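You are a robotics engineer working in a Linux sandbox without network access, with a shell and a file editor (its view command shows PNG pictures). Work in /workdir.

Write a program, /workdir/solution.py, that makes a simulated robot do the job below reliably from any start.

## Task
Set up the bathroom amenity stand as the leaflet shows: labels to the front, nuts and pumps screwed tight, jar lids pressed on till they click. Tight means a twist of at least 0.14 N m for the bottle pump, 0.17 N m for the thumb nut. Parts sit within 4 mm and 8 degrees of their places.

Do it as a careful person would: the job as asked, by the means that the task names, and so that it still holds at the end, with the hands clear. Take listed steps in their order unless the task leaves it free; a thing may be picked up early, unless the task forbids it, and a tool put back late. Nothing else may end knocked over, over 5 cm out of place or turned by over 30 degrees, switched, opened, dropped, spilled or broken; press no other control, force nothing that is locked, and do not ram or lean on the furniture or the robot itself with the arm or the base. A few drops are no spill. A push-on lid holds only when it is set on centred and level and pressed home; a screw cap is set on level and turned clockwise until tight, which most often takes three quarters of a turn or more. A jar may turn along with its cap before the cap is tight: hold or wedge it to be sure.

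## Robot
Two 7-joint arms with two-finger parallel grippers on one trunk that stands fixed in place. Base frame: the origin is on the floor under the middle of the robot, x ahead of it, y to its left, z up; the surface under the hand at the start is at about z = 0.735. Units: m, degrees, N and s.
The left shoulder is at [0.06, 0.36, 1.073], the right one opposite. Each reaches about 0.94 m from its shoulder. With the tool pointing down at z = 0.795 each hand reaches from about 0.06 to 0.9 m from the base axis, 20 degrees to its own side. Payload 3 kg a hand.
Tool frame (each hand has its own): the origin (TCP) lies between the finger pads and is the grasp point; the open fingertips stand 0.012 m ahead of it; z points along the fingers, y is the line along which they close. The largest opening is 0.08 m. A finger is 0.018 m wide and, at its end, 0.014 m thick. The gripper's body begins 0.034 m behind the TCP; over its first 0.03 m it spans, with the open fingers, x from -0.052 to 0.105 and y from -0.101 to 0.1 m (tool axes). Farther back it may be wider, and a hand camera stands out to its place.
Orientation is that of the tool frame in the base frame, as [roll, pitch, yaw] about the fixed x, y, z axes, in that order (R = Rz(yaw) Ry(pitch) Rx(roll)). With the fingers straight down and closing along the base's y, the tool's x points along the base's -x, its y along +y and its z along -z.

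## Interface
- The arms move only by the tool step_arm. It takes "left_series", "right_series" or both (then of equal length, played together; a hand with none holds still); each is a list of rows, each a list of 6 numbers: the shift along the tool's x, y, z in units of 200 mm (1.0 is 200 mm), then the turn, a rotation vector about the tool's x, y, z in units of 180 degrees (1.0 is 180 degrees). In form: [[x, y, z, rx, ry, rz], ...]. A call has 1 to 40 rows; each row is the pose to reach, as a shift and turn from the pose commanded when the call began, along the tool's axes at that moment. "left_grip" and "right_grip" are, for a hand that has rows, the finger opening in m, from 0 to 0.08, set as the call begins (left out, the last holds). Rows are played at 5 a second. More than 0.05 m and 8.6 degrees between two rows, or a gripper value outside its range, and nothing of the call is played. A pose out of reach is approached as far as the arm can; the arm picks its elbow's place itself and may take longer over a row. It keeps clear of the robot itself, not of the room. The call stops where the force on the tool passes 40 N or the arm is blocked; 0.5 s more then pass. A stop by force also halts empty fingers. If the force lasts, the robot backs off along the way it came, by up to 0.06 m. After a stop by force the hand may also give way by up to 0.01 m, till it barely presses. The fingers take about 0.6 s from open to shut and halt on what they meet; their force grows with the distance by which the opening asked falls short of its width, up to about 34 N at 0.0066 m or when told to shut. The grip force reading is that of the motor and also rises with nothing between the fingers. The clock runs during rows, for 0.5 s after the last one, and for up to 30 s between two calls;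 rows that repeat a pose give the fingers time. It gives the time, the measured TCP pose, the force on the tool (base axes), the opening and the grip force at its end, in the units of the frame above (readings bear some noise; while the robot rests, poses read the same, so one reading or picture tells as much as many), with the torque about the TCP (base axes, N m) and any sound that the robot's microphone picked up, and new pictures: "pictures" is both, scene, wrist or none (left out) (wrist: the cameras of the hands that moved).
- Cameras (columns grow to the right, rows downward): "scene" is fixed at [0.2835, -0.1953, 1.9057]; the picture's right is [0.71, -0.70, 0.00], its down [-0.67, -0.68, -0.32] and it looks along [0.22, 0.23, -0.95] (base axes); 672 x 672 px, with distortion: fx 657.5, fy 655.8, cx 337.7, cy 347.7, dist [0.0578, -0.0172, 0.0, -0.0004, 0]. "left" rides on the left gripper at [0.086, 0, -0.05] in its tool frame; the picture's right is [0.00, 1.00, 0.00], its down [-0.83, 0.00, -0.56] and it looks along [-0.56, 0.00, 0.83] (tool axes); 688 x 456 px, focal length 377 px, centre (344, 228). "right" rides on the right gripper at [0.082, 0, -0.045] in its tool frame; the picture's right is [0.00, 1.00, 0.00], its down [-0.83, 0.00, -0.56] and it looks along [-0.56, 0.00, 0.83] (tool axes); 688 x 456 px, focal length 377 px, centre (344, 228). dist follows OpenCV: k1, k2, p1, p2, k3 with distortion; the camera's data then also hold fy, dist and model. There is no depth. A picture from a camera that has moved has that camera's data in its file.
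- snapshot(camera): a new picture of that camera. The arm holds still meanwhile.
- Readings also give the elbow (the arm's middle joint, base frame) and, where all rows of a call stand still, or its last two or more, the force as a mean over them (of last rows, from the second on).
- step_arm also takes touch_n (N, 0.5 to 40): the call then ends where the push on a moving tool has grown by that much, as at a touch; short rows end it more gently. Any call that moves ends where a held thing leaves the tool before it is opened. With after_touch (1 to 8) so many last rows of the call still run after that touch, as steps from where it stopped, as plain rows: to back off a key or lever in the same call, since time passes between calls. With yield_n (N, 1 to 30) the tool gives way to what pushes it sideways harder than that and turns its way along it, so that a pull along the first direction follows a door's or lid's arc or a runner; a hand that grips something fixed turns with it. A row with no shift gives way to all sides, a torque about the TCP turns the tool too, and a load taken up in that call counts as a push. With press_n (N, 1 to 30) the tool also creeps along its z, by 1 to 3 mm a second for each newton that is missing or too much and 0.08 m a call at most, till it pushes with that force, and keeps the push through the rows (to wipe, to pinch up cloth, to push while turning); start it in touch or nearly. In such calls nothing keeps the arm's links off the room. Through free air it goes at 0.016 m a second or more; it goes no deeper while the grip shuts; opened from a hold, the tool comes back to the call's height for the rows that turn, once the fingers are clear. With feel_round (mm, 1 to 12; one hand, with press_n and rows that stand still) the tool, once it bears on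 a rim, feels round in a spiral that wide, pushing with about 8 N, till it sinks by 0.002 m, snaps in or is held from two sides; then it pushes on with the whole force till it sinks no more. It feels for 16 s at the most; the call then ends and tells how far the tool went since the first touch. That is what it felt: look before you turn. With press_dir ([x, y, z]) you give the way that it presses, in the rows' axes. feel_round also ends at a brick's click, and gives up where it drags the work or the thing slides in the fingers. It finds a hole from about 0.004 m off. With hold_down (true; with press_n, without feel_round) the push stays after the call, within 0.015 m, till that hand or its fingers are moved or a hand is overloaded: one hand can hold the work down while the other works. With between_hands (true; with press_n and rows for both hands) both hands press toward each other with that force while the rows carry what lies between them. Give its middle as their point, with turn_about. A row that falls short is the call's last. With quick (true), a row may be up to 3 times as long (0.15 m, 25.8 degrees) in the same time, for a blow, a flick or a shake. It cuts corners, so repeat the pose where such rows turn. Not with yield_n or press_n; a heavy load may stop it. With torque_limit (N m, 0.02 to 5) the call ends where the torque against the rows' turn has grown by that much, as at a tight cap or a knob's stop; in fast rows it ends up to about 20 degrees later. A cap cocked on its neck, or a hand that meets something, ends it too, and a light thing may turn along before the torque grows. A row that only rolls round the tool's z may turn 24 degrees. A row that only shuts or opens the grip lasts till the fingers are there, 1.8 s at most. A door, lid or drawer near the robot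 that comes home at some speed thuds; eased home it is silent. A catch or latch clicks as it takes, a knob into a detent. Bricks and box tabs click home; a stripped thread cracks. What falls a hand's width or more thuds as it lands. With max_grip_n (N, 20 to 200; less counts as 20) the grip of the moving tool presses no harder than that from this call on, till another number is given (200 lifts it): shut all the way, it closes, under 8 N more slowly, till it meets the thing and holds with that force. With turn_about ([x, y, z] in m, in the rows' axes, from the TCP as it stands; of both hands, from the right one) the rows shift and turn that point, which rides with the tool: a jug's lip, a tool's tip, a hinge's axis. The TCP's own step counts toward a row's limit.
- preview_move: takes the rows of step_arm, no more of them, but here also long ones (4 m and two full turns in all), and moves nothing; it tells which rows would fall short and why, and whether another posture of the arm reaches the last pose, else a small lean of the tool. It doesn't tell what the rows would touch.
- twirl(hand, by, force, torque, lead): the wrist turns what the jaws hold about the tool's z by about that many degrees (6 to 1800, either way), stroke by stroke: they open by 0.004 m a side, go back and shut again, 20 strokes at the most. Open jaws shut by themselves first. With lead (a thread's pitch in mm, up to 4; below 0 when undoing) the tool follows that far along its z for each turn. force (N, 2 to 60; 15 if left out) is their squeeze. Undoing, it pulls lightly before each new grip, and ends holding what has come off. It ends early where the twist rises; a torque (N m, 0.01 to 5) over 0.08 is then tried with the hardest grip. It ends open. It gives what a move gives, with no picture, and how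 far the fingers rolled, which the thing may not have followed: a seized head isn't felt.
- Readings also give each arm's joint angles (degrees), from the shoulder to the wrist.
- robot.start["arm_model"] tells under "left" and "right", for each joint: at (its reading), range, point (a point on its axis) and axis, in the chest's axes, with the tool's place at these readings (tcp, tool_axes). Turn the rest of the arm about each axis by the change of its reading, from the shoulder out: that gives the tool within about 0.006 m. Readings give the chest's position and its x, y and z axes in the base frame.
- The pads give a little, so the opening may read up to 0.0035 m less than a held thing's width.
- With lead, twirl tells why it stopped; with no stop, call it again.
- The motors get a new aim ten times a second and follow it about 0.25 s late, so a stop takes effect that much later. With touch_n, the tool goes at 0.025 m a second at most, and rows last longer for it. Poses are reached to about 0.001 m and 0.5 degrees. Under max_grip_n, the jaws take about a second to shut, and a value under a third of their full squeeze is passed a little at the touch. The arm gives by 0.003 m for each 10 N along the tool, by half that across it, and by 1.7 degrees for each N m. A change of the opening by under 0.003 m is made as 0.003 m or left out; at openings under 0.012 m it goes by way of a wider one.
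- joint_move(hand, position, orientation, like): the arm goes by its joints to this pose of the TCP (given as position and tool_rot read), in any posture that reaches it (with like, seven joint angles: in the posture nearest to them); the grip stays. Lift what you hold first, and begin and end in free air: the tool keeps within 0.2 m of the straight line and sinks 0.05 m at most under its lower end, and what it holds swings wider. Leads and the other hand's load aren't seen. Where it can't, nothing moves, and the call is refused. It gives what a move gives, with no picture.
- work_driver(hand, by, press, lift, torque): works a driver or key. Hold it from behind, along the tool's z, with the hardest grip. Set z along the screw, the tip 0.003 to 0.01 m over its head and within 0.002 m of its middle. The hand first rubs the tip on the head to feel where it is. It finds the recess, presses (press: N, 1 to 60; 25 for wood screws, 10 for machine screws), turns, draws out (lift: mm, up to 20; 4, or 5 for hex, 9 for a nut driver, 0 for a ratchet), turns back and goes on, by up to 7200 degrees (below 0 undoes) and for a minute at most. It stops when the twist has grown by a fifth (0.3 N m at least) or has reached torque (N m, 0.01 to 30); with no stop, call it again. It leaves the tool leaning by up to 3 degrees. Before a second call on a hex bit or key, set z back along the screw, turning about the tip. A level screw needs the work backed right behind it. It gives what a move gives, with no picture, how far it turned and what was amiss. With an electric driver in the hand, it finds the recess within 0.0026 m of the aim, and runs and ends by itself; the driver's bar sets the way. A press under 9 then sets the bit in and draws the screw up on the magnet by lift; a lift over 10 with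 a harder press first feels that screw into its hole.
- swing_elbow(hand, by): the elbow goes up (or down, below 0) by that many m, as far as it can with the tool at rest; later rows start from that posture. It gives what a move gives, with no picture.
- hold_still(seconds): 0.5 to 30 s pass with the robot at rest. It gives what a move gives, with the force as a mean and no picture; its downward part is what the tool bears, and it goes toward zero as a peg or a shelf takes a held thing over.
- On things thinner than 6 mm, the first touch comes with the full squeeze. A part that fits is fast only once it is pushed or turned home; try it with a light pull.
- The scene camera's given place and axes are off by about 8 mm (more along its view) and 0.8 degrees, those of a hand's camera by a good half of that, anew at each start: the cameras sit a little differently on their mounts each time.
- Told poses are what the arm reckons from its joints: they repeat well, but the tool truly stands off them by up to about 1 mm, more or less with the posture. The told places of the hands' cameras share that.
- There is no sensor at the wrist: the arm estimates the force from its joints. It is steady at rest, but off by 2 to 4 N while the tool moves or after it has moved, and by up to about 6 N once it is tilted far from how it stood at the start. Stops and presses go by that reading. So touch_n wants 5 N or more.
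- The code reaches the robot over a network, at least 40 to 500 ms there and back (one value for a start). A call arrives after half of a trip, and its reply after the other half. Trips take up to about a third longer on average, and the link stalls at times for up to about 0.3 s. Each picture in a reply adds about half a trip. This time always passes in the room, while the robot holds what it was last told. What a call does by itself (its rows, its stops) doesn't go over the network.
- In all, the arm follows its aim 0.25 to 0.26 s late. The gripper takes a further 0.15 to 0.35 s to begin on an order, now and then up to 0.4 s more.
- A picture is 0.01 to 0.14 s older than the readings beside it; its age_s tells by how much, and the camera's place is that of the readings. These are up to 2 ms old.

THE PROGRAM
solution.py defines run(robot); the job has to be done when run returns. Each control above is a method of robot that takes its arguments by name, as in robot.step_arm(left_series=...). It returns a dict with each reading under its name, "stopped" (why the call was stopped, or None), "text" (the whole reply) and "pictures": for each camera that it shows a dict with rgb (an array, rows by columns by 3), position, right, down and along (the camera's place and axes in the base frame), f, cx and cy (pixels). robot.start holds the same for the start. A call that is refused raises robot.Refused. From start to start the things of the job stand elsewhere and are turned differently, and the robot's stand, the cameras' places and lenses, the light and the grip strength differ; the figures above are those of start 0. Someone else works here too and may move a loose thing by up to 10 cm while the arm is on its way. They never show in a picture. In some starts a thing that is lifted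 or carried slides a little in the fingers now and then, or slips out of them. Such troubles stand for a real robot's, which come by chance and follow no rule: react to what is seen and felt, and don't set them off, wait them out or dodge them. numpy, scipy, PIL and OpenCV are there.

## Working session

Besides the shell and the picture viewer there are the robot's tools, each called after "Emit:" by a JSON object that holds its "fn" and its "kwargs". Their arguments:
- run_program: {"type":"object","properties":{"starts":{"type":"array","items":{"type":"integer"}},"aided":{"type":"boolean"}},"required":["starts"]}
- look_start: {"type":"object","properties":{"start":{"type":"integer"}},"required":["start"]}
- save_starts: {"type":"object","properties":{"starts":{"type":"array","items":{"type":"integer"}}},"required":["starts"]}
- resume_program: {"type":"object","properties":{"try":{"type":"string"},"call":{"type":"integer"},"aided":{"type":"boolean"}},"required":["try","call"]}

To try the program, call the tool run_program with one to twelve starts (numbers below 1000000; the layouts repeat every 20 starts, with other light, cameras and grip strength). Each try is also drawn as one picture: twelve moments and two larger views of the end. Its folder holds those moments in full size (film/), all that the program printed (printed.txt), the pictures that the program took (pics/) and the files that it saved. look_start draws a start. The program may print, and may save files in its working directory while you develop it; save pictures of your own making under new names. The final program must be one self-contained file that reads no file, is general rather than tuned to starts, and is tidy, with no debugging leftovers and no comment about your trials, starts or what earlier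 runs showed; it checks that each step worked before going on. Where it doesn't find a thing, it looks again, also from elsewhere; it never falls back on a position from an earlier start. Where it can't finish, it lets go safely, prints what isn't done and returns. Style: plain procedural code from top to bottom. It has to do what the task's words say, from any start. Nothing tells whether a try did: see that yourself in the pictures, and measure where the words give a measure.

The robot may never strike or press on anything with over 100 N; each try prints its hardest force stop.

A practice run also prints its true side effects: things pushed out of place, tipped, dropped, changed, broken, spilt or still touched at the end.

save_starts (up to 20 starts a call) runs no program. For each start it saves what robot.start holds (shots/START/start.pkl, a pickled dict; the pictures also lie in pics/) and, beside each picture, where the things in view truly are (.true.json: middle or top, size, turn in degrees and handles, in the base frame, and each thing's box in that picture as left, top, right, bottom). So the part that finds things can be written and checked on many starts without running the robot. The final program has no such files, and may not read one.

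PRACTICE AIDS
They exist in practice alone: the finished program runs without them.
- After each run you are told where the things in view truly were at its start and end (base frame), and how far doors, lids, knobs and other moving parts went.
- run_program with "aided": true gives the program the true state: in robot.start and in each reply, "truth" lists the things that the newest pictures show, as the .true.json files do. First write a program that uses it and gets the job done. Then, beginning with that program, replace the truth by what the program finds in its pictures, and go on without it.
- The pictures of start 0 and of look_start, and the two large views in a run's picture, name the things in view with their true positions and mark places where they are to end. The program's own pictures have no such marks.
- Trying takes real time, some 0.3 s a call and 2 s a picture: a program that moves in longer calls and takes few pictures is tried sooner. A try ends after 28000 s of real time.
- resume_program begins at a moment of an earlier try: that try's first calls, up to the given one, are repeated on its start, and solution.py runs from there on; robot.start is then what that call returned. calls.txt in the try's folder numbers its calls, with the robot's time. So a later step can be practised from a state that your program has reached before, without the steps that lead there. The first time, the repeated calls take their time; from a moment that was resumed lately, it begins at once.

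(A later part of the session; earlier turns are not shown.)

```bash
cd /workdir; cat src/a_shapes.py
```

```text
"""Sets up the bathroom amenity stand.

Lengths are in mm and angles in degrees. A pose is a 4 x 4 matrix in the stand's frame: the origin
lies on the table under the middle of the stand, x points to its back, y to its left and z up.
"""
import cv2
import numpy as np
from scipy.optimize import least_squares
from scipy.spatial import ConvexHull
from scipy.spatial.transform import Rotation

# ---------------------------------------------------------------- poses

UP = np.array([0.0, 0.0, 1.0])
DOWN = np.diag([-1.0, 1.0, -1.0, 1.0])


def pose(x=0.0, y=0.0, z=0.0, yaw=0.0, pitch=0.0, roll=0.0):
    turn = Rotation.from_euler("xyz", [roll, pitch, yaw], degrees=True)
    return frame(turn.as_matrix(), [x, y, z])


def frame(axes, origin):
    """Pose, or array of poses, with these axes and this origin."""
    result = np.zeros(np.shape(axes)[:-2] + (4, 4))
    result[..., :3, :3], result[..., :3, 3], result[..., 3, 3] = axes, origin, 1.0
    return result


def nudge(step):
    """Pose, or array of poses, from a shift and a rotation vector."""
    step = np.asarray(step, float)
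    return frame(Rotation.from_rotvec(step[..., 3:], degrees=True).as_matrix(), step[..., :3])


def as_step(place):
    return np.r_[place[:3, 3], Rotation.from_matrix(place[:3, :3]).as_rotvec(degrees=True)]


def shifted(place, shift):
    return frame(place[..., :3, :3], place[..., :3, 3] + shift)


def inv(place):
    return np.linalg.inv(place)


def moved(place, points):
    return points @ np.swapaxes(place[..., :3, :3], -1, -2) + place[..., None, :3, 3]


def norm(vectors):
    return np.linalg.norm(vectors, axis=-1)


def unit(vectors):
    return vectors / (norm(vectors)[..., None] + 1e-9)


def dot(a, b):
    return (a * b).sum(-1)


def angle(a, b):
    return np.degrees(np.arccos(np.clip(dot(unit(a), unit(b)), -1, 1)))


# ---------------------------------------------------------------- shapes


def ring(z, a, b=None, corner=None, count=40):
    """Level outline at height z: a circle, or a rectangle with round corners."""
    b, corner = b or a, a if corner is None else corner
    t = (np.arange(count) + 0.5) * 2 * np.pi / count
    x = np.sign(np.cos(t)) * (a - corner) + corner * np.cos(t)
    y = np.sign(np.sin(t)) * (b - corner) + corner * np.sin(t)
    return np.c_[x, y, np.full(count, z)]


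def stack(*rings):
    """Corner points of a convex solid."""
    return np.vstack([ring(*sizes) for sizes in rings])


def block(x0, x1, y0, y1, z0, z1, corner=0.0, place=np.eye(4)):
    """Box with round upright edges: its pose, half sizes and corner radius."""
    middle = pose((x0 + x1) / 2, (y0 + y1) / 2, (z0 + z1) / 2)
    return place @ middle, np.abs([x1 - x0, y1 - y0, z1 - z0]) / 2, corner


def rod(radius, z0, z1, x=0.0, y=0.0):
    return block(x - radius, x + radius, y - radius, y + radius, z0, z1, radius)


def bundle(blocks):
    """The blocks as arrays: inverse poses, half sizes and corner radii."""
    places, halves, corners = zip(*blocks)
    return inv(np.array(places)), np.array(halves), np.array(corners, float)


def distances(blocks, points):
    """Signed distance from each block of a bundle to each point."""
    inverse, half, corner = blocks
    local = np.abs(moved(inverse, points)) - half[:, None]
    x, y = local[..., 0] + corner[:, None], local[..., 1] + corner[:, None]
    side = np.hypot(np.maximum(x, 0), np.maximum(y, 0)) + np.minimum(np.maximum(x, y), 0)
    side, z = side - corner[:, None], local[..., 2]
    return np.hypot(np.maximum(side, 0), np.maximum(z, 0)) + np.minimum(np.maximum(side, z), 0)


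def shell(blocks, spacing):
    """Points that cover the surface of these blocks."""
    points = []
    for place, half, corner in blocks:
        axes = [np.linspace(-h, h, int(np.ceil(2 * h / spacing)) + 1) for h in half]
        grid = np.stack(np.meshgrid(*axes), -1).reshape(-1, 3)
        grid = grid[(np.abs(grid) > half - 1e-6).any(1)]
        core = np.clip(grid[:, :2], corner - half[:2], half[:2] - corner)
        out = grid[:, :2] - core
        grid[:, :2] = core + unit(out) * np.minimum(norm(out), corner)[:, None]
        points.append(moved(place, grid))
    return np.vstack(points)


def grips(width, middles, yaws, leans, cost=0.0, backs=(0,)):
    """Ways to hold a thing: the tool's pose in the thing's frame, the width there and a cost."""
    return [(pose(*middle, yaw, lean) @ DOWN @ pose(z=-back), width, cost + 0.15 * rank + back / 20)
            for rank, middle in enumerate(middles) for yaw in yaws for lean in leans for back in backs]


ROUND, SQUARE = range(0, 360, 15), range(0, 360, 90)
SLIGHT = (0, 6, -6, 12, -12, 19, -19, 26, -26, 34, -34)
STEEP = SLIGHT + (45, -45, 56, -56, 68, -68, 79, -79, 90, -90, 101, -101, 112, -112)
LABEL = np.array([[-22, -17.1, 23], [-22, 17.1, 23], [-22, 17.1, 62.7], [-22, -17.1, 62.7]])
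ON_ITS_SIDE = [pose(pitch=90) @ pose(yaw=yaw) for yaw in SQUARE]

# solids: convex pieces of the outline; lines: sharp edges, with the way they face; blocks: the room
# that the thing takes; yaws: turns about its axis that leave its place the same; rests: ways to lie.
KINDS = {
    "bottle": dict(
        solids=[stack((0, 20, 20, 3), (2.5, 22, 22, 4.8), (76.6, 21.9, 21.9, 4.8), (79, 19, 19, 3.8)),
                stack((79, 10.7), (101, 10.7), (102, 10))],
        lines=[(ring(102, 7.7), UP), (LABEL, np.array([-1.0, 0, 0]))],
        blocks=[block(-22, 22, -22, 22, 0, 79, 4.8), rod(10.7, 79, 102)],
        grips=grips(21.4, [(0, 0, 95)], ROUND, STEEP[:17])
        + grips(44, [(0, 0, 48), (0, 0, 60), (0, 0, 35), (0, 0, 72), (0, 0, 22)], SQUARE, STEEP, 0.3, (0, 10, 18)),
        yaws=[0], rests=ON_ITS_SIDE),
    "bar": dict(
        solids=[stack((0, 19, 130, 0, 4), (8, 19, 130, 0, 4))],
        lines=[(ring(8, 12.4) + [0, y, 0], UP) for y in (-65, 0, 65)]
        + [(ring(8, 3.7, count=16) + [0, y, 0], UP) for y in (-115, 115)],
        blocks=[block(-19, 19, -130, 130, 0, 8)],
        grips=grips(38, [(0, 0, 13.7), (0, 0, 9)], (90, 270), (0,))
        + grips(38, [(0, y, z) for y in (0, 20, -20) for z in (14.7, 9)], (90, 270), SLIGHT[1:], 0.3),
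        yaws=[0, 180], rests=[]),
    "nut": dict(
        solids=[stack((0, 11), (1, 11.9), (11, 11.9), (17, 10.4))],
        lines=[(ring(17, 10.4), UP)],
        blocks=[rod(11.8, 0, 17)],
        grips=grips(23, [(0, 0, 14.5)], ROUND, STEEP),
        yaws=ROUND, rests=ON_ITS_SIDE[:1]),
    "pump": dict(
        solids=[stack((0, 15), (15.5, 14.8), (19, 12.5)), stack((23, 10.7), (36, 10.7), (37, 9.8)),
                stack((30.5, 10, 3.5, 0, 4), (37, 10, 3.5, 0, 4)) - [15, 0, 0],
                stack((-73, 2.5, 2.5, 2.5, 12), (0, 2.5, 2.5, 2.5, 12))],
        lines=[],
        blocks=[rod(15, 0, 17), rod(11, 17, 37), block(-25, 0, -3.5, 3.5, 30.5, 37), rod(2.5, -73, 0)],
        grips=grips(30, [(0, 0, 15), (0, 0, 17.5)], [yaw for yaw in ROUND if abs(yaw % 180 - 90) > 40], STEEP),
        yaws=[0], rests=ON_ITS_SIDE),
    "sign": dict(
        solids=[stack((0, 2.4, 27.5, 0, 4), (74, 2.4, 27.5, 0, 4))],
        lines=[],
        blocks=[block(-2.4, 2.4, -27.5, 27.5, 0, 74)],
        grips=grips(4.8, [(0, 0, 68)], (90, 270), SLIGHT)
        + grips(55, [(0, 0, 62)], (0, 180), STEEP, 1.0, (0, 12, 16)),
        yaws=[0, 180], rests=ON_ITS_SIDE[:1]),
    "jar": dict(
        solids=[stack((0, 21), (1.2, 22), (52, 22.1))],
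        lines=[(ring(52, 18.8), UP), (ring(52, 22.1), UP)],
        blocks=[rod(22, 0, 52)],
        grips=grips(44, [(0, 0, 44), (0, 0, 50), (0, 0, 30)], ROUND, STEEP),
        yaws=ROUND, rests=ON_ITS_SIDE[:1]),
    "lid": dict(
        solids=[stack((6.5, 22.4), (17, 22.4), (17.4, 22.1)), stack((0, 18.3), (6.5, 18.3))],
        lines=[(ring(17.4, 22.1), UP)],
        blocks=[rod(22.5, 6.5, 17.5), rod(18.3, 0, 6.5)],
        grips=grips(44.5, [(0, 0, 19)], ROUND, SLIGHT),
        yaws=ROUND, rests=[]),
    "mug": dict(
        solids=[stack((0, 24.9), (1.5, 25.9), (78, 28.6))],
        lines=[(ring(78, 25.3), UP), (ring(78, 28.6), UP)],
        blocks=[rod(27.3, 0, 39), rod(28.6, 39, 78)],
        grips=grips(57, [(0, 0, 70), (0, 0, 77), (0, 0, 52), (0, 0, 38)], ROUND, STEEP),
        yaws=ROUND, rests=[pose(pitch=88)]),
    "dish": dict(
        solids=[stack((0, 25.2, 36.5, 4.4), (1.5, 26.4, 37.7, 5.4), (24, 26.8, 38.1, 5.4))],
        lines=[(ring(24, 23.7, 35, 2.4), UP), (ring(24, 26.7, 38, 5.4), UP)],
        blocks=[block(-26.7, 26.7, -38, 38, 0, 3, 5.4), block(-26.7, -23.7, -35, 35, 3, 24),
                block(23.7, 26.7, -35, 35, 3, 24), block(-24, 24, -38, -35, 3, 24),
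                block(-24, 24, 35, 38, 3, 24)],
        grips=grips(53.4, [(0, 0, 24.5), (0, 0, 18)], (90, 270), SLIGHT)
        + grips(3, [(x, 0, 24.5) for x in (-25.2, 25.2)], (90, 270), SLIGHT, 0.3),
        yaws=[0, 180], rests=ON_ITS_SIDE[:1]),
    "soap": dict(
        solids=[stack(*[(z, 18 - cut, 28 - cut, 7.7 - cut)
                        for rise, cut in ((6.7, 0), (3.5, 0.8), (1.1, 3.1), (0, 6.5))
                        for z in (rise, 26 - rise)])],
        lines=[],
        blocks=[block(-18, 18, -28, 28, 0, 26, 7.7)],
        grips=grips(56, [(0, 0, 27.5)], (0, 180), SLIGHT[:5])
        + grips(36, [(0, 0, 20)], (90, 270), STEEP, 0.3),
        yaws=[0, 180], rests=ON_ITS_SIDE[:2]),
}

# The stand: heights, light-floored pockets (x, y, half sizes, corner radius) and posts.
BOARD, FLOOR, SLAB, POST, STUD = 9.0, 16.9, 27.4, 98.0, 115.0
SLAB_OUTLINE = (-1.0, 0.0, 85.35, 186.7, 0.0)
POCKETS = [(45, y, 22.5, 22.5, 0) for y in (107, 42, -23)] \
    + [(-45, y, 27.1, 27.1, 27.1) for y in (148, 78)] \
    + [(-45, y, 22.6, 22.6, 22.6) for y in (12, -50)] + [(-45, -132.2, 27.65, 38.8, 0)]
POSTS = (157, -73)

# What stands fixed round the stand. The first blocks are tops on which things rest.
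TOPS = [block(-385, 485, -614, 659, -100, 0), block(-120, 188, -428, 428, -50, BOARD),
        block(-86.4, 84.4, -186.7, 186.7, -50, SLAB)]
FIXTURES = [rod(8, SLAB, POST, 45, y) for y in POSTS] + [rod(2.7, POST, STUD, 45, y) for y in POSTS] \
    + [block(120, 170, 231, 414, 0, 90), block(10, 60, -412, -398, 0, 23),
       block(130, 180, 84, 92, 0, 21), block(130, 180, -92, -84, 0, 21)]
WALLS = [block(48, 900, 540, 760, -100, 1500), block(-900, 900, -900, -614, -100, 1500),
         block(485, 900, -900, 900, -100, 1500),
         block(0, 200, -335, 335, -100, 310, place=pose(212, pitch=24))]

# The leaflet's steps: each part with its kind, its colour, its place and the part that it goes on.
PARTS = [
    ("shampoo bottle", "bottle", "orange", (45, 107, FLOOR), None),
    ("shower gel bottle", "bottle", "green", (45, 42, FLOOR), None),
    ("body lotion bottle", "bottle", "purple", (45, -23, FLOOR), None),
    ("locking bar", "bar", "white", (45, 42, POST), None),
    ("left thumb nut", "nut", "brass", (45, 157, 106), "locking bar"),
    ("right thumb nut", "nut", "brass", (45, -73, 106), "locking bar"),
    ("shampoo pump", "pump", "black", (45, 107, 107), "shampoo bottle"),
    ("shower gel pump", "pump", "black", (45, 42, 107), "shower gel bottle"),
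    ("body lotion pump", "pump", "black", (45, -23, 107), "body lotion bottle"),
    ("sign", "sign", "teal", (45.4, -138.2, FLOOR), None),
    ("blue jar", "jar", "blue", (-45, 12, FLOOR), None),
    ("pink jar", "jar", "pink", (-45, -50, FLOOR), None),
    ("blue jar's lid", "lid", "tan", (-45, 12, 62.4), "blue jar"),
    ("pink jar's lid", "lid", "tan", (-45, -50, 62.4), "pink jar"),
    ("right mug", "mug", "white", (-45, 78, FLOOR), None),
    ("left mug", "mug", "white", (-45, 148, FLOOR), None),
    ("soap dish", "dish", "white", (-45, -132.2, FLOOR), None),
    ("soap", "soap", "yellow", (-45, -132.2, FLOOR + 3), "soap dish"),
]

# For each kind: how far over its place it is let go or starts to screw, and how deep it is in by then.
SEATS = dict(bottle=(0, 10.5), bar=(0, 21), nut=(6.4, 3), pump=(9.5, 76), sign=(0, 10.5), jar=(0, 10.5),
             lid=(0, 6.5), mug=(0, 10.5), dish=(0, 10.5), soap=(7.5, 13))

# Where the holders beside the stand would have their parts; these are the first poses to be checked.
HOLDERS = dict(bar=[pose(155, 0, 21)], sign=[pose(35, -405, BOARD, 90)],
               pump=[pose(145, y, 90) for y in (261, 323, 385)])

# ---------------------------------------------------------------- state

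arms = {}    # for each hand: readings, calibration and what it holds
things = {}  # for each part: kind, colour, pose and whether it is in its place
link = {}    # the robot and its last reply
```

```bash
cd /workdir; cat src/b_arm.py
```

```text
# ---------------------------------------------------------------- the arms

ROLL_RANGE = {"left": (-209, 119), "right": (-119, 209)}
LENS, LENS_AXIS = np.array([86.0, 0.0, -50.0]), np.array([-0.563, 0.0, 0.826])
FINGER = shell([block(-9, 9, 0, 14, -7, 12.5), block(-10.5, 10.5, 1, 17, -22, -7),
                block(-13, 13, 1, 26, -34, -22)], 4.7)
PALM = shell([block(-20, 20, -103, 103, -110, -34, 6), block(-53, -28, -18, 18, -82, -44),
              block(-14, 14, -14, 14, -14, 14, place=pose(96, 0, -65, pitch=-34)),
              block(-35, 35, -5, 5, -5, 5, place=pose(55, 0, -83, pitch=-24))], 9)
CUFF = shell([block(-45, 45, -45, 97, -160, -106, 25), block(-6, 6, -105, -45, -135, -106)], 14)


def hand_points(width):
    """Points on the hand in the tool's frame, and how far each has to keep from things."""
    finger = FINGER + [0, width / 2, 0]
    points = np.vstack([finger, finger * [1, -1, 1], PALM, CUFF])
    return points, np.repeat([0.7, 2.0, 5.0], [2 * len(FINGER), len(PALM), len(CUFF)])


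def posture(hand, tools):
    """How the arm would stand at these tool poses, with its elbow up."""
    shoulder = moved(inv(arms[hand]["stand"]), arms[hand]["shoulder"][None])[0]
    along, point = tools[..., :3, 2], tools[..., :3, 3]

    def across(vector, axis):
        return vector - dot(vector, axis)[..., None] * axis

    outward = unit((point - shoulder) * [1, 1, 0])
    offset = unit(across(outward, along))
    for _ in range(5):
        wrist = point - 207 * along - 88 * offset
        span, line = norm(wrist - shoulder), unit(wrist - shoulder)
        bend = np.arccos(np.clip((393 ** 2 + span ** 2 - 327 ** 2) / (2 * 393 * span), -1, 1)) + 0.211
        forearm = line * np.cos(bend)[..., None] - unit(across(UP, line)) * np.sin(bend)[..., None]
        offset = unit(across(forearm + 0.25 * outward, along))
    back = -tools[..., :3, 0]
    roll = np.degrees(np.arctan2(dot(np.cross(back, offset), along), dot(back, offset)))
    middle = np.mean(ROLL_RANGE[hand])
    return dict(wrist=wrist, forearm=forearm, side=np.cross(offset, along), span=span,
                roll=(roll - middle + 180) % 360 - 180 + middle,
                fold=np.degrees(np.arctan2(dot(forearm, offset), dot(forearm, along))),
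                twist=angle(offset, across(outward, along)))


def lean_cost(lean):
    return lean / 25 + (lean / 60) ** 2


def strain(hand, tools):
    """Cost of holding the tool at these poses; infinite where the arm can't."""
    arm = posture(hand, tools)
    lean = angle(tools[..., :3, 2], -UP)
    spare = np.minimum(arm["roll"] - ROLL_RANGE[hand][0], ROLL_RANGE[hand][1] - arm["roll"])
    able = (arm["span"] < 713) & (arm["span"] > 270) & (spare > 16 + 0.25 * lean) \
        & (arm["fold"] > 0.3 * lean - 3) & (arm["twist"] < 70)
    cost = lean_cost(lean) + np.maximum(arm["span"] - 690, 0) / 25 + np.maximum(45 - spare, 0) / 25 \
        + np.maximum(20 - arm["fold"], 0) / 20
    return np.where(able, cost, np.inf)


def blocks_of(name, place):
    return [(place @ own, half, corner) for own, half, corner in KINDS[things[name]["kind"]]["blocks"]]


def part_blocks(without=()):
    """The blocks of all parts whose places are known."""
    return [piece for name, thing in things.items() if thing["pose"] is not None and name not in without
            for piece in blocks_of(name, thing["pose"])]


def obstacles(hand, without=(), more=()):
    """Everything that this hand could run into, as a bundle that begins with the tops."""
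    idle = moved(inv(arms[hand]["stand"]), rest_point(other(hand))[None])[0]
    idle_arm = block(-450, 60, -110, 135, -15, 500, place=pose(*idle))
    return bundle(TOPS + FIXTURES + WALLS + part_blocks(without) + [idle_arm] + list(more))


def gaps(hand, tool, body, blocks):
    """Spare room between each block and the arm, whose hand and load are given as body."""
    points, needs = moved(tool, body[0]), body[1]
    arm = posture(hand, tool)
    wrist, side, forearm, axis = arm["wrist"], arm["side"], arm["forearm"], tool[:3, 2]
    balls = np.array([tool[:3, 3] - 185 * axis, tool[:3, 3] - 245 * axis, wrist, wrist + 45 * side,
                      wrist + 80 * side, wrist + 72 * side - 80 * forearm,
                      wrist + 55 * side - 160 * forearm, wrist - 250 * forearm, points.mean(0)])
    reach = norm(points - balls[-1]).max()
    clear = distances(blocks, balls) - [58, 58, 66, 62, 58, 55, 55, 70, reach]
    near = clear[:, -1] < 25
    clear[near, -1] = (distances([part[near] for part in blocks], points) - needs).min(1)
    return clear.min(1)


def other(hand):
    return "left" if hand == "right" else "right"


def rest_point(hand):
    """Where an idle hand waits, in the base frame."""
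    return arms[hand]["shoulder"] + [370, 0, -10]


def reading(hand, name):
    return link["reply"][f"{hand}_{name}"]


def told_pose(hand):
    axes = Rotation.from_euler("xyz", reading(hand, "tool_rot"), degrees=True).as_matrix()
    return frame(axes, 1000 * np.array(reading(hand, "position")))


def tool_pose(hand):
    return inv(arms[hand]["stand"]) @ told_pose(hand)


def opening(hand):
    return 1000 * reading(hand, "gripper_width")


def roll_of(hand):
    return reading(hand, "joint angles")[6] * (1 if hand == "left" else -1)


def play(hand, steps, width=None, **options):
    """Plays steps (shift and rotation vector in the tool's axes) and tells why they stopped."""
    options[f"{hand}_series"] = (np.array(steps, float) / [200, 200, 200, 180, 180, 180]).tolist()
    if width is not None:
        options[f"{hand}_grip"] = float(np.clip(width, 0, 80)) / 1000
    link["reply"] = link["robot"].step_arm(**options)
    link["heard"] += link["reply"]["text"].partition("heard:")[2].partition("\n")[0]
    log_call(hand, steps, width, options)  # DEV
    return link["reply"]["stopped"]


def follow(hand, path, width=None, picture=False, **options):
    """Moves through these poses, in as many calls as it takes; tells why it stopped."""
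    while path:
        start = tool_pose(hand)
        path = between(start, path[0], 48, 8.4) + path[1:]
        steps = [as_step(inv(start) @ place) for place in path[:40]]
        count = next((i for i, step in enumerate(steps) if norm(step[3:]) > 150), len(steps))
        path = path[count:]
        if picture and not path:
            options["pictures"] = "wrist"
        stopped = play(hand, steps[:count], width, **options)
        if stopped:
            return stopped
    return None


def roll(hand, degrees, sink=0.0, width=None, rate=23.5, hold=0, **options):
    """Turns the tool about its own axis, clockwise as seen from behind, while it goes ahead by sink."""
    count = max(1, int(np.ceil(abs(degrees) / rate)))
    steps = [[0, 0, sink * k / count, 0, 0, degrees * k / count] for k in range(1, count + 1)]
    return play(hand, steps + steps[-1:] * hold, width, **options)


def between(start, goal, shift=45.0, turn=8.0, laps=0):
    """Even steps from start to goal; laps adds whole turns about the vertical."""
    change = Rotation.from_matrix(goal[:3, :3] @ start[:3, :3].T)
    quaternion = change.as_quat(canonical=True)
    yaw = np.degrees(2 * np.arctan2(quaternion[2], quaternion[3])) + 360 * laps
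    tip = (Rotation.from_rotvec(-yaw * UP, degrees=True) * change).as_rotvec(degrees=True)
    way = goal[:3, 3] - start[:3, 3]
    count = int(max(1, np.ceil(norm(way) / shift), np.ceil((abs(yaw) + norm(tip)) / turn)))
    parts = np.arange(1, count + 1)[:, None] / count
    turns = Rotation.from_rotvec(parts * yaw * UP, degrees=True) \
        * Rotation.from_rotvec(parts * tip, degrees=True)
    return list(frame(turns.as_matrix() @ start[:3, :3], start[:3, 3] + parts * way))


def swing(hand, start, goal):
    """Steps from start to goal that turn the way the last joint allows, or None."""
    for laps in (0, 1, -1):
        path = between(start, goal, laps=laps)
        arm = posture(hand, np.array([start] + path))
        if np.abs(np.diff(arm["roll"])).max() < 90 and arm["span"][1:].max() < 716 \
                and arm["span"][1:].min() > 240 and arm["twist"][1:].max() < 80:
            return path
    return None


def load_points(hand, width):
    """Like hand_points, with the thing in the hand added."""
    points, needs = hand_points(width)
    if arms[hand]["holds"]:
        name, grip = arms[hand]["holds"], arms[hand]["grip"]
        load = moved(inv(grip), shell(KINDS[things[name]["kind"]]["blocks"], 7))
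        points, needs = np.vstack([points, load]), np.r_[needs, np.full(len(load), 1.0)]
    return points, needs


def route(hand, goal, width):
    """Path to the goal: up as far as is needed, across and down. None if there is none."""
    start, blocks = tool_pose(hand), obstacles(hand, [arms[hand]["holds"]])
    body = load_points(hand, width)
    base = max(start[2, 3], goal[2, 3])
    if not arms[hand]["holds"] and norm((goal - start)[:2, 3]) > 40:
        base = max(base, 150)
    inward = unit((moved(inv(arms[hand]["stand"]), rest_point(hand)[None])[0] - start[:3, 3]) * [1, 1, 0])
    best, best_merit = None, -np.inf
    for detour in (False, True):
        for rise in (0, 25, 50, 80, 120, 170):
            first, last = (shifted(end, UP * (base + rise - end[2, 3])) for end in (start, goal))
            corners = [first, last]
            if detour:
                pivot = first[:3, 3] + 150 * inward
                corners[1:1] = [frame(first[:3, :3], pivot), frame(last[:3, :3], pivot)]
            legs = [swing(hand, a, b) for a, b in zip(corners, corners[1:])]
            if None in legs:
                continue
            across = [first] + sum(legs, [])
            room = min(gaps(hand, place, body, blocks).min() for place in across)
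            merit = min(room, 18) - 0.03 * rise - 3 * detour
            if room > 0 and merit > best_merit:
                up = between(start, first, 35) + [first] if first[2, 3] > start[2, 3] + 1 else []
                down = [last] + between(last, goal, 35) if last[2, 3] > goal[2, 3] + 1 else []
                best, best_merit = up + sum((leg + leg[-1:] for leg in legs), [])[:-1] + down, merit
            if best_merit > 18 - 0.03 * rise - 3 * detour - 0.7:
                return best
    return best


def travel(hand, goal, width=None, picture=False):
    """Brings the tool to the goal through free air, after the other hand has made way."""
    if not arms[other(hand)]["resting"]:
        rest(other(hand))
    arms[hand]["resting"] = False
    go(hand, goal, width, picture)


def go(hand, goal, width=None, picture=False):
    path = route(hand, goal, max(opening(hand), width or 0))
    if path is None:
        raise RuntimeError(f"no free way for the {hand} hand")
    stopped = follow(hand, path + [goal] * 2, width, picture)
    miss = as_step(inv(goal) @ tool_pose(hand))
    if stopped or norm(miss[:3]) > 6 or norm(miss[3:]) > 4:
        raise RuntimeError(f"the {hand} hand didn't arrive: {stopped}")


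def rest(hand):
    go(hand, inv(arms[hand]["stand"]) @ pose(*rest_point(hand)) @ DOWN)
    arms[hand]["resting"] = True


def wake(robot):
    """Takes the first readings and draws both hands back to where they wait."""
    link.update(robot=robot, reply=robot.start, heard="", rooms={})
    chest = 1000 * np.array(robot.start["chest position"])
    for hand in ROLL_RANGE:
        arms[hand] = dict(shoulder=chest + 1000 * np.array(robot.start["arm_model"][hand]["point"][0]),
                          stand=np.eye(4), mount=np.eye(4), holds=None, grip=None, resting=True,
                          gain=np.ones(3, np.float32), failed=[])
    for hand in ROLL_RANGE:
        start, goal = tool_pose(hand), pose(*rest_point(hand)) @ DOWN
        back = frame(start[:3, :3], [goal[0, 3], start[1, 3], goal[2, 3]])
        follow(hand, between(start, back) + between(back, goal), 80)
```

```bash
cd /workdir; cat src/e_plan.py; cat src/z_dev.py; cat src/build.sh
```

```text
# ---------------------------------------------------------------- planning

NO_MOVE = dict(cost=np.inf)


def way_out(tool):
    """The way by which open fingers come to a thing and leave it: upward, between the jaws."""
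    return unit(UP - tool[:3, 1] * tool[2, 1])


def room_cost(hand, name, place, grip, width):
    """What the lack of room round the thing costs for this grip, and the opening to use there."""
    tool, own = place @ grip, blocks_of(name, place)
    key = (hand, width, tuple(np.round(tool[:3].ravel() + 0.001, 2)))
    if key not in link["rooms"]:
        blocks, above = obstacles(hand, [name], own), shifted(tool, 60 * way_out(tool))
        way = [shifted(tool, back * way_out(tool)) for back in (0, 15, 35)] \
            + [shifted(above, rise * UP) for rise in (0, 45, 100)]
        best = (np.inf, 0)
        for slack, cost in ((2.5, 0.9), (5, 0.3), (9, 0.0)):
            wide, room = min(width + 2 * slack, 80), np.inf
            for step in way:
                room = np.minimum(room, gaps(hand, step, hand_points(wide), blocks))
                if room.min() < -1:
                    break
            if room.min() > -1:
                tight = max(8 - room[len(TOPS):-len(own)].min(), 0) / 5 + 2 * max(-room.min(), 0)
                best = min(best, (cost + tight, wide))
            elif room[:-len(own)].min() < -1:
                break
        link["rooms"][key] = best
    return link["rooms"][key]


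def reach_cost(hand, tools):
    """The strain at these poses and above them, with a surcharge near poses that have failed."""
    cost = np.maximum(strain(hand, tools), strain(hand, shifted(tools, 80 * UP)))
    for failed in arms[hand]["failed"]:
        apart = norm(tools[:, :3, 3] - failed[:3, 3]) / 120 + norm(tools[:, :3, 0] - failed[:3, 0]) \
            + 2 * norm(tools[:, :3, 2] - failed[:3, 2])
        cost = cost + 2 * np.maximum(1 - apart, 0)
    return cost


def best_put(hand, name, grip, width, targets, limit=9.0):
    """The cheapest of the target poses for a thing that is held by this grip."""
    overhang = max(1 - moved(targets[0] @ grip, hand_points(width + 10)[0][:2 * len(FINGER)])[:, 2].min(), 0)
    targets = shifted(targets, overhang * UP)
    best, costs = NO_MOVE, reach_cost(hand, targets @ grip) + (overhang / 4) ** 2
    for index in np.argsort(costs):
        if costs[index] >= min(limit, best["cost"] - 0.05):
            break
        cost, wide = room_cost(hand, name, targets[index], grip, width)
        if costs[index] + cost < min(limit, best["cost"]):
            best = dict(cost=costs[index] + cost, target=targets[index], release=wide)
    return best


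def askew_grips(name, place):
    """Grips for a thing that is far off or hemmed in: the usual ones, shifted and tipped to gain room."""
    kind, random, found = KINDS[things[name]["kind"]], np.random.default_rng(2), []
    holds, _, prices = (np.array(column) for column in zip(*kind["grips"]))
    bounds, skin = np.array([6, 0.01, 6, 26, 8, 32]), shell(kind["blocks"], 2.5)

    def squeeze(index, change):
        """The changed grip, centred on the thing; its width; how much narrower it is 5 mm less deep."""
        grip = holds[index] @ nudge(change)
        x, y, z = moved(inv(grip), skin).T
        beside = [3 * (np.maximum(np.abs(x) - 9, 0) + np.maximum(z - tip, 0)) for tip in (12.5, 7.5)]
        full, less = [np.array([(y - off).max(), (-y - off).max()]) for off in beside]
        return grip @ pose(y=(full[0] - full[1]) / 2), full.sum(), (full - less).max()

    def wants(change, index, hand, blocks):
        grip, width, taper = squeeze(index, change)
        tool, body, count = place @ grip, hand_points(width + 5), len(kind["blocks"])
        room = np.min([gaps(hand, shifted(tool, back * way_out(tool)), body, blocks) for back in (0, 25)], 0)
        arm = posture(hand, tool)
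        short = np.r_[3 * (2.5 - room[:len(TOPS)]), 7 - room[len(TOPS):-count], 6 * (0.7 - room[-count:]),
                      3 * (taper - 3.5), 2 * (width - 70), arm["span"] - 704,
                      abs(arm["roll"] - np.mean(ROLL_RANGE[hand])) - 137]
        return np.r_[np.maximum(short, 0) ** 2 / 4, change / bounds * [1, 0, 1, 1.6, 0.5, 1.6], prices[index]]

    for hand in arms:
        blocks = obstacles(hand, [name], blocks_of(name, place))
        indices, changes = random.integers(len(holds), size=30000), random.uniform(-bounds, bounds, (30000, 6))
        able = np.flatnonzero(strain(hand, place @ holds[indices] @ nudge(changes)) < 3.5)[:1200]
        for k in sorted(able, key=lambda k: norm(wants(changes[k], indices[k], hand, blocks)))[:16]:
            fit = least_squares(lambda step: wants(step - 50, indices[k], hand, blocks), changes[k] + 50,
                                bounds=(50 - bounds, 50 + bounds), diff_step=1e-4, x_scale=bounds, max_nfev=35)
            grip, width, taper = squeeze(indices[k], fit.x - 50)
            if taper < 6 and width < 74:
                found.append((grip, width, prices[indices[k]] + np.abs(fit.x[[3, 5]] - 50).sum() / 15))
    return found


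def best_move(name, place, targets, lean=180, more=(), limit=9.0):
    """The cheapest hand, grip and target for bringing the thing from its place to one of the targets.

    lean limits the tool's slant at the target; more holds grips beside the usual ones.
    """
    options = KINDS[things[name]["kind"]]["grips"] + list(more)
    holds, widths, prices = (np.array(column) for column in zip(*options))
    slant = angle((targets[0] @ holds)[:, :3, 2], -UP)
    hands, best = list(arms), dict(cost=limit)
    costs = np.array([prices + reach_cost(hand, place @ holds) for hand in hands])
    bounds = costs + np.where(slant < lean, lean_cost(slant), np.inf)
    for side, index in zip(*np.unravel_index(np.argsort(bounds, axis=None)[:6000], bounds.shape)):
        if bounds[side, index] >= best["cost"] - 0.1:
            break
        hand, grip, width, cost = hands[side], holds[index], widths[index], costs[side, index]
        if cost + reach_cost(hand, targets @ grip).min() < best["cost"]:
            room, wide = room_cost(hand, name, place, grip, width)
            put = best_put(hand, name, grip, width, targets, best["cost"] - cost - room)
            if put is not NO_MOVE:
                best = dict(put, cost=cost + room + put["cost"], hand=hand, grip=grip, width=width,
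                            wide=wide, targets=targets)
    return best if "hand" in best else NO_MOVE


def seats(name):
    """The poses in which the part can be set into its place."""
    kind = things[name]["kind"]
    seat = shifted(things[name]["goal"], SEATS[kind][0] * UP)
    return np.array([seat @ pose(yaw=yaw) for yaw in KINDS[kind]["yaws"]])


def free_places(name, attitude=np.eye(4)):
    """Poses in which the thing, tipped like attitude, can be set down on free table between the arms."""
    kind, middle = things[name]["kind"], inv(arms["left"]["stand"])[1, 3]
    blocks, skin = bundle(TOPS[1:] + part_blocks([name])), shell(KINDS[kind]["blocks"], 15)
    centred = frame(attitude[:3, :3], np.zeros(3))
    centred = shifted(centred, -middle_of(kind, centred) * [1, 1, 0] - lowest(kind, centred) * UP)
    yaws = KINDS[kind]["yaws"] if kind == "bar" else ROUND[::2]
    spots = []
    for x in (-170, -205, -240, -280):
        for y in middle + np.arange(-240, 241, 40):
            places = np.array([pose(x, y, 0, yaw) @ centred for yaw in yaws])
            places = places[places[:, 0, 2] < 0.4]
            room = distances(blocks, moved(places, skin).reshape(-1, 3)).min(1)
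            if room.min() > 12:
                crowd = np.maximum(80 - room[2:], 0).sum() / 60
                spots.append((abs(y - middle) / 150 + abs(x + 175) / 100 + crowd, len(spots), places))
    if not spots:
        raise RuntimeError("no free room on the table")
    return np.vstack([places for _, _, places in sorted(spots)[:4]])


def plan_move(name, park=False):
    """The next move for a part: into its place if that can be done well, else on to free table."""
    link["rooms"], thing = {}, things[name]
    kind, place, detour = thing["kind"], thing["pose"], 1 + 1.5 * thing["moves"]
    lean = dict(nut=2, lid=2, pump=70, sign=70).get(kind, 36)
    move = NO_MOVE if park else dict(best_move(name, place, seats(name), lean, limit=12), final=True)
    if move["cost"] > 3 and kind not in ("pump", "sign"):
        upright = free_places(name)
        relay = best_move(name, place, upright, limit=11)
        if relay["cost"] > 3:
            attitude = place if levelled(kind, place, 50) is None else levelled(kind, place, 50)
            aside = best_move(name, place, free_places(name, attitude), more=askew_grips(name, place), limit=20)
            if aside["cost"] + (0 if attitude[2, 2] > 0.9 else 4 + detour) < relay["cost"]:
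                relay = aside
        onward = best_move(name, upright[0], seats(name), lean)["cost"] if np.isfinite(move["cost"]) else 0
        if relay["cost"] + detour + onward < move["cost"]:
            move = dict(relay, final=False)
    if not np.isfinite(move["cost"]):
        raise RuntimeError("no grip has room")
    log("plan", name, move["hand"], "final" if move["final"] else "relay", move["cost"], "grip", as_step(move["grip"] @ DOWN), move["width"], move["wide"], move["release"], "to", as_step(move["target"]))  # DEV
    return move



# ---- DEV
import pickle as _pickle, time as _time
_VIEWS, _T0, _CALLS = [], _time.time(), [0]
np.set_printoptions(precision=2, suppress=True, linewidth=200)


def log(*a):
    with open("log.txt", "a") as f:
        print(*[round(float(x), 3) if isinstance(x, (float, np.floating)) else x for x in a], file=f)


def log_call(hand, steps, width, options):
    r = link["reply"]; _CALLS[0] += 1
    extra = [l for l in r["text"].split("\n") if not l.startswith(("left_", "right_", "chest", "time", "stops so", "stopped")) and "joints allow" not in l]
    p = posture(hand, tool_pose(hand)); t = tool_pose(hand)
    log(f"  c{_CALLS[0]} {hand[0]} t{r['time_s']} n{len(steps)} w{width and round(width, 1)}", {k: v for k, v in options.items() if not k.startswith(hand) and k != "pictures"} or "", t[:3, 3].round(1), t[:3, 2], "W", round(opening(hand), 1), "F", reading(hand, "wrist_force"),
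        "q", [round(q) for q in reading(hand, "joint angles")], "model", round(float(p["fold"])), round(float(p["roll"])), (r["stopped"] or "")[:110], extra or "")
    with open("post.txt", "a") as f:
        print(hand, *told_pose(hand)[:3].ravel(), *reading(hand, "joint angles"), *reading(hand, "elbow"), file=f)


def log_view(view, picture):
    view["id"] = len(_VIEWS)
    _VIEWS.append({**{k: v for k, v in view.items() if k != "rgb"}, "png": cv2.imencode(".png", np.asarray(picture["rgb"]))[1], "call": _CALLS[0], "truth": link["reply"].get("truth"),
                   "things": {n: dict(t) for n, t in things.items()}, "holds": arms[view["hand"]]["holds"], "grip": arms[view["hand"]]["grip"]})


def dump():
    _pickle.dump(dict(views=_VIEWS, arms=arms, things=things), open("views.pkl", "wb"))
    log("real", _time.time() - _T0, "cpu", _time.process_time())
#!/bin/bash
# usage: build.sh part...   (dev build)   |  build.sh final
cd /workdir/src
if [ "$1" = final ]; then cat [a-h]_*.py | grep -v '# DEV$' > ../solution.py
else cat "$@" z_dev.py > ../solution.py; fi
python3 -m py_compile ../solution.py && wc -l ../solution.py
```

```bash
cd /workdir; cat src/c_camera.py; cat src/y_survey_test.py
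```

```text
# ---------------------------------------------------------------- cameras


def take_view(hand):
    """The picture of the last reply, with what is needed to measure in it."""
    picture = link["reply"]["pictures"][hand]
    axes = Rotation.from_matrix(np.c_[picture["right"], picture["down"], picture["along"]]).as_matrix()
    view = dict(hand=hand, told=frame(axes, 1000 * np.array(picture["position"])),
                tool=told_pose(hand), width=opening(hand), focal=picture["f"],
                centre=np.array([picture["cx"], picture["cy"]]) - 0.5)
    view["load"] = (arms[hand]["holds"], arms[hand]["grip"])
    view["rgb"] = cv2.GaussianBlur(np.asarray(picture["rgb"], np.float32), (0, 0), 0.7)
    log_view(view, picture)  # DEV
    return view


def camera_pose(view):
    arm = arms[view["hand"]]
    return inv(arm["stand"]) @ view["told"] @ arm["mount"]


def pixels(view, points):
    """Where points that are given in the camera's frame show in the picture."""
    return view["centre"] + view["focal"] * points[..., :2] / np.maximum(points[..., 2:], 5.0)


def in_picture(view, spots):
    return (np.abs(spots - view["centre"]) < view["centre"] - 5).all(-1)


def sample(image, spots):
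    flat = spots.reshape(-1, spots.shape[-2], 2).astype(np.float32)
    values = cv2.remap(image, flat, None, cv2.INTER_LINEAR, borderMode=cv2.BORDER_REPLICATE)
    return values.reshape(spots.shape[:-1] + image.shape[2:])


def slopes(image, spots, normals, reach):
    """Change of colour across an edge, at offsets of up to reach pixels from each spot."""
    offsets = np.arange(-reach - 1, reach + 1.01, 0.5)
    line = spots[:, None] + offsets[:, None] * normals[:, None]
    along = (normals[:, ::-1] * [1, -1])[:, None]
    profile = sum(sample(image, line + k * along) for k in (-1, 0, 1)) / 3
    return offsets[1:-1], profile[:, 2:] - profile[:, :-2]


def peaks(offsets, response):
    """Offset and height of the highest point of each row."""
    top, rows = np.clip(response.argmax(1), 1, len(offsets) - 2), np.arange(len(response))
    before, height, after = (response[rows, top + k] for k in (-1, 0, 1))
    fine = 0.5 * (before - after) / np.minimum(before - 2 * height + after, -1e-9)
    return offsets[top] + 0.5 * np.clip(fine, -1, 1), height


def hidden(points, eye, blocks):
    """Tells for each point whether a block stands between it and the eye."""
    inverse, half, corner = blocks
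    size = (half - 0.15 * corner[:, None] * [1, 1, 0])[:, None]
    start = moved(inverse, points + 2.5 * unit(eye - points))
    way = moved(inverse, eye[None]) - start
    way[np.abs(way) < 1e-9] = 1e-9
    low, high = (-size - start) / way, (size - start) / way
    enter, leave = np.minimum(low, high).max(-1), np.maximum(low, high).min(-1)
    return (np.maximum(enter, 0) < np.minimum(leave, 1)).any(0)


def screens(view, name=None):
    """What can hide the named thing in the view, as a bundle that begins with the tops."""
    tool, half = inv(arms[view["hand"]]["stand"]) @ view["tool"], view["width"] / 2
    blocks = [block(-depth, depth, side * (half - 0.5), side * (half + thick), z0, z1, place=tool)
              for side in (1, -1) for depth, thick, z0, z1 in ((10, 15, -10, 13.5), (14, 27, -40, -10))]
    held, grip = view["load"]
    if held not in (None, name):
        blocks += blocks_of(held, tool @ inv(grip))
    return bundle(TOPS + FIXTURES + WALLS[:1] + blocks + part_blocks([name, held]))


def above_tops(blocks):
    return [part[len(TOPS):] for part in blocks]


def viewpoints(target, distance):
    """Tool poses from which the hand's camera looks at the target."""
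    turns = np.array([pose(yaw=yaw, pitch=lean) @ DOWN
                      for yaw in range(0, 360, 20) for lean in (0, 20, -18, -34)])
    return shifted(turns, target - turns[:, :3, :3] @ (LENS + distance * LENS_AXIS))


def look(hand, target, distance, earlier=(), name=None):
    """Takes a picture of the target, or the named thing there, from another side than before."""
    tools = np.vstack([viewpoints(target, distance), viewpoints(target, distance + 70)])
    eyes, here = moved(tools, LENS[None])[:, 0], tool_pose(hand)
    cost = 0.5 * strain(hand, tools) + np.repeat([0, 0.8], len(tools) // 2) \
        + np.abs(posture(hand, tools)["roll"] - roll_of(hand)) / 200 + norm(tools[:, :3, 3] - here[:3, 3]) / 500
    for view in earlier:
        apart = angle(eyes - target, camera_pose(view)[:3, 3] - target)
        cost += 4 * np.maximum(1 - apart / 55, 0) ** 2
    blocks, body = obstacles(hand, more=[block(-400, 500, -700, 700, -100, 115)]), hand_points(80)
    if name:
        screen = bundle(FIXTURES + WALLS[:1] + part_blocks([name]))
        around = target + np.mgrid[-1:2, -1:2, 0:2].reshape(3, -1).T * [15, 15, 10]
        cost += [4 * hidden(around, eye, screen).mean() for eye in eyes]
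    for index in np.argsort(cost):
        if np.isfinite(cost[index]) and gaps(hand, tools[index], body, blocks).min() > 15 \
                and route(hand, tools[index], 80):
            travel(hand, tools[index], 80, picture=True)
            return take_view(hand)
    raise RuntimeError(f"the {hand} hand can't look there")


# ---------------------------------------------------------------- finding the stand


def spot_stand(view):
    """Rough pose of the stand in the base frame, from the pattern of its light pockets."""
    grey = np.log(cv2.GaussianBlur(view["rgb"].mean(2), (0, 0), 1.5) + 10)
    probes = np.array([[(x + i * (a + 5), y + j * (b + 5), SLAB)
                        for i, j in ((0, 0), (1, 0), (-1, 0), (0, 1), (0, -1))]
                       for x, y, a, b, _ in POCKETS]).reshape(-1, 3)
    origins = np.mgrid[400:850:4.0, -350:350:4.0, 735:736].reshape(3, -1).T
    best = (-np.inf, None)
    for yaw in range(-20, 21, 2):
        spots = pixels(view, moved(inv(view["told"]), origins[:, None] + moved(pose(yaw=yaw), probes)))
        light = sample(grey, spots).reshape(len(origins), -1, 5)
        contrast = np.clip(light[..., :1] - light[..., 1:], -0.6, 0.6).mean((1, 2))
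        contrast *= in_picture(view, spots).mean(1)
        if contrast.max() > best[0]:
            best = (contrast.max(), pose(*origins[contrast.argmax()], yaw))
    log("stand contrast", best[0], as_step(best[1]))  # DEV
    return best[1] if best[0] > 0.3 else None


def stand_edges(view, reach):
    """Edges of the pockets and of the slab: their points, and where and how they run in the view."""
    camera = camera_pose(view)
    eye, found = camera[:3, 3], []
    for x, y, a, b, corner in POCKETS + [SLAB_OUTLINE]:
        if corner:
            rim = ring(SLAB, a, count=32)
            outward = unit(rim * [1, 1, 0])
        else:
            steps = np.linspace(-0.85, 0.85, 8 if a < 50 else 20)
            sides = [(sign, t) for sign in (1, -1) for t in steps]
            square = np.array(sides + [side[::-1] for side in sides])
            rim = np.c_[square * [a, b], np.full(len(square), SLAB)]
            outward = np.c_[np.trunc(square), np.zeros(len(square))]
        rim = rim + [x, y, 0]
        far = dot(eye - rim, outward) < 0
        if a < 50:
            rim[far, 2] = FLOOR
            opposite = np.where(far, SLAB, FLOOR)
            crossing = rim + (eye - rim) * ((opposite - rim[:, 2]) / (eye[2] - rim[:, 2]))[:, None]
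            usable = distances(bundle([block(x - a, x + a, y - b, y + b, 0, 60, corner)]), crossing)[0] < -0.3
        else:
            usable = far
        found.append(np.c_[rim, outward, np.full(len(rim), -1 if a < 50 else 1)][usable])
    found = np.vstack(found)
    points, outward, sign = found[:, :3], found[:, 3:6], found[:, 6:]
    spots, ahead, beyond = (pixels(view, moved(inv(camera), points + 0.1 * way))
                            for way in (0, np.cross(UP, outward), outward))
    normals = unit(ahead - spots)[:, ::-1] * [1, -1]
    normals *= np.sign(dot(beyond - spots, normals))[:, None]
    offsets, change = slopes(view["rgb"], spots, normals, reach)
    offset, height = peaks(offsets, change.mean(2) * sign)
    good = (height > 4) & in_picture(view, spots) & ~hidden(points, eye, above_tops(screens(view)))
    return points[good], (spots + offset[:, None] * normals)[good], normals[good]


def calibrate(hand, views, reaches):
    """Fits the stand's pose and the camera's seat on this hand; tells the typical miss in pixels."""
    arm = arms[hand]
    for reach in reaches:
        edges, stand = [stand_edges(view, reach) for view in views], arm["stand"]

        def misses(change):
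            place, mount = stand @ nudge(change[:6]), nudge(change[6:])
            return np.concatenate([
                dot(pixels(view, moved(inv(view["told"] @ mount) @ place, points)) - spots, normals)
                for view, (points, spots, normals) in zip(views, edges)])

        def doubts(change):
            level = (stand @ nudge(change[:6]))[:2, 2]
            return np.r_[change[6:] / [5, 5, 8, 0.4, 0.4, 0.4], 400 * level, 30 * change[2]]

        best = np.r_[np.zeros(6), as_step(arm["mount"])]
        for scale in (reach, reach / 3, reach / 5):
            weight = 1 / np.hypot(misses(best), scale)
            best = least_squares(lambda change: np.r_[weight * misses(change), doubts(change)], best,
                                 method="lm").x
        arm["stand"], arm["mount"] = stand @ nudge(best[:6]), nudge(best[6:])
    log("calibrated", hand, as_step(arm["stand"]), as_step(arm["mount"]), np.median(np.abs(misses(best))))  # DEV
    return np.median(np.abs(misses(best)))


def balance_white(hand, views):
    """Sets the gains under which the pockets' floors have their known shade."""
    floors, shades = np.array([(x, y, (FLOOR + SLAB) / 2) for x, y, *_ in POCKETS]), []
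    for view in views:
        camera = camera_pose(view)
        spots = pixels(view, moved(inv(camera), floors))
        shown = in_picture(view, spots) & ~hidden(floors, camera[:3, 3], above_tops(screens(view)))
        shades.append(sample(view["rgb"], spots)[shown])
    shades = np.vstack(shades)
    lit = shades[shades.sum(1) > np.median(shades.sum(1))]
    arms[hand]["gain"] = (np.array([176, 175, 161]) / np.median(lit, 0)).astype(np.float32)
    log("gain", arms[hand]["gain"])  # DEV


def find_stand():
    """Finds the stand from above."""
    for hand, x, y in (("left", 450, 50), ("right", 450, -50), ("left", 380, 150), ("right", 380, -150)):
        home, goal = tool_pose(hand), pose(x, y, 1110) @ DOWN
        follow(hand, between(home, goal) + [goal] * 2, picture=True)
        stand = spot_stand(take_view(hand))
        if stand is not None:
            arms[hand].update(stand=stand, resting=False)
            arms[other(hand)]["stand"] = stand
            return hand
        follow(hand, between(goal, home))
    raise RuntimeError("the stand isn't to be seen")


def measure_stand(hand):
    """Calibrates this hand's camera on the stand's pockets, seen from all sides; gives the views."""
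    side, views = 1 if hand == "left" else -1, []
    tools = np.array([pose(-60, 110 * side, 205, yaw) @ DOWN for yaw in range(0, 360, 5)])
    first = 5 * np.abs(posture(hand, tools)["roll"] - (ROLL_RANGE[hand][1] - 40)).argmin()
    for turn, (x, y) in enumerate(((-60, 110), (0, 90), (-80, 20), (0, -40), (-60, -50))):
        travel(hand, pose(x, y * side, 205, first - 62 * turn) @ DOWN, 80, picture=True)
        views.append(take_view(hand))
    if calibrate(hand, views, (20, 16, 12, 8, 5, 3, 2, 2)) > 0.4:
        raise RuntimeError("the stand's pockets can't be measured")
    balance_white(hand, views)
    return views


def feel_height(hand, views):
    """Touches the bare middle of the stand and corrects the calibration by what is felt."""
    above = pose(0, 90 if hand == "left" else -10, SLAB + 32) @ DOWN
    travel(hand, shifted(above, 70 * UP), 0)
    follow(hand, between(tool_pose(hand), above, 20) + [above] * 2)
    if follow(hand, between(above, shifted(above, -36 * UP), 1.3), touch_n=6):
        rise = tool_pose(hand)[2, 3] - SLAB - 14
        log("height", rise)  # DEV
        if abs(rise) > 0.7:
            arms[hand]["stand"] = shifted(arms[hand]["stand"], rise * UP)
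            calibrate(hand, views, (12, 6, 3, 2))
    follow(hand, between(tool_pose(hand), shifted(above, 70 * UP), 20))


def find_leaflet(views):
    """Shrinks the room that is kept free for the leaflet to where its light margin shows."""
    edge = [(y, 0, 0, -1) for y in range(-200, 201, 40)] \
        + [(213 * side, z, side, 0) for side in (1, -1) for z in (15, 30, 45, 60)]
    probes = np.array([(0, y + step * right, z + step * up) for y, z, right, up in edge for step in (-4, 6)])
    origins = np.mgrid[200:330:4.0, -200:200:5.0, 0:1].reshape(3, -1).T
    best = (0.3, None)
    for yaw in range(-14, 15, 2):
        total, count = 0.0, 6.0
        for view in views:
            points = origins[:, None] + moved(pose(yaw=yaw, pitch=30), probes)
            spots = pixels(view, moved(inv(camera_pose(view)), points))
            light, shown = np.log(sample(view["rgb"][..., 0], spots) + 10), in_picture(view, spots)[:, ::2]
            total += dot(np.clip(light[:, ::2] - light[:, 1::2], -0.6, 0.6), shown)
            count += shown.sum(1)
        if (total / count).max() > best[0]:
            best = ((total / count).max(), pose(*origins[(total / count).argmax()], yaw, 30))
    log("leaflet", best[0], None if best[1] is None else as_step(best[1]))  # DEV
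    if best[1] is not None:
        WALLS[3] = block(-4, 150, -220, 220, -100, 310, place=best[1])

def run(robot):
    wake(robot)
    first = find_stand()
    for hand in (first, other(first)):
        measure_stand(hand)
        spots = {"right": [(110, -330), (-60, -400), (150, -420), (40, -380)], "left": [(60, 330), (-90, 260), (90, 440), (60, 400)]}[hand]
        seen = []
        for x, y in spots:
            seen.append(look(hand, np.array([x, y, 30.0]), 300, seen))
        for tg in {"right": [(-60, -280, 20), (37, -290, 40)], "left": [(-55, 370, 15), (145, 320, 100)]}[hand]:
            seen = []
            for k in range(3):
                seen.append(look(hand, np.array(tg, float), 220, seen))
        s = 1 if hand == "left" else -1
        for x, y, z, yaw, lean in ((-45, s * 130, 170, 0, 0), (0, -s * 60, 170, -s * 50, -24), (30, s * 100, 180, s * 90, 0), (-45, s * 100, 170, -s * 90, 20), (-120, 0, 150, 0, 0)):
            g = pose(x, y, z, yaw, lean) @ DOWN
            if np.isfinite(strain(hand, g)):
                travel(hand, g, 80, picture=True); take_view(hand)["tag"] = 1
        g = pose(0, 90 if hand == "left" else -10, 140) @ DOWN
        travel(hand, g, 0); g = shifted(g, -UP * 92)
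        follow(hand, between(tool_pose(hand), g, 25) + [g] * 2)
        for k in range(3):
            follow(hand, between(tool_pose(hand), shifted(g, -UP * 14), 1.0 + 0.5 * k), touch_n=6)
            log("touch", tool_pose(hand)[2, 3] - 12.5 - SLAB)
            follow(hand, [g] * 3)
    dump()
```

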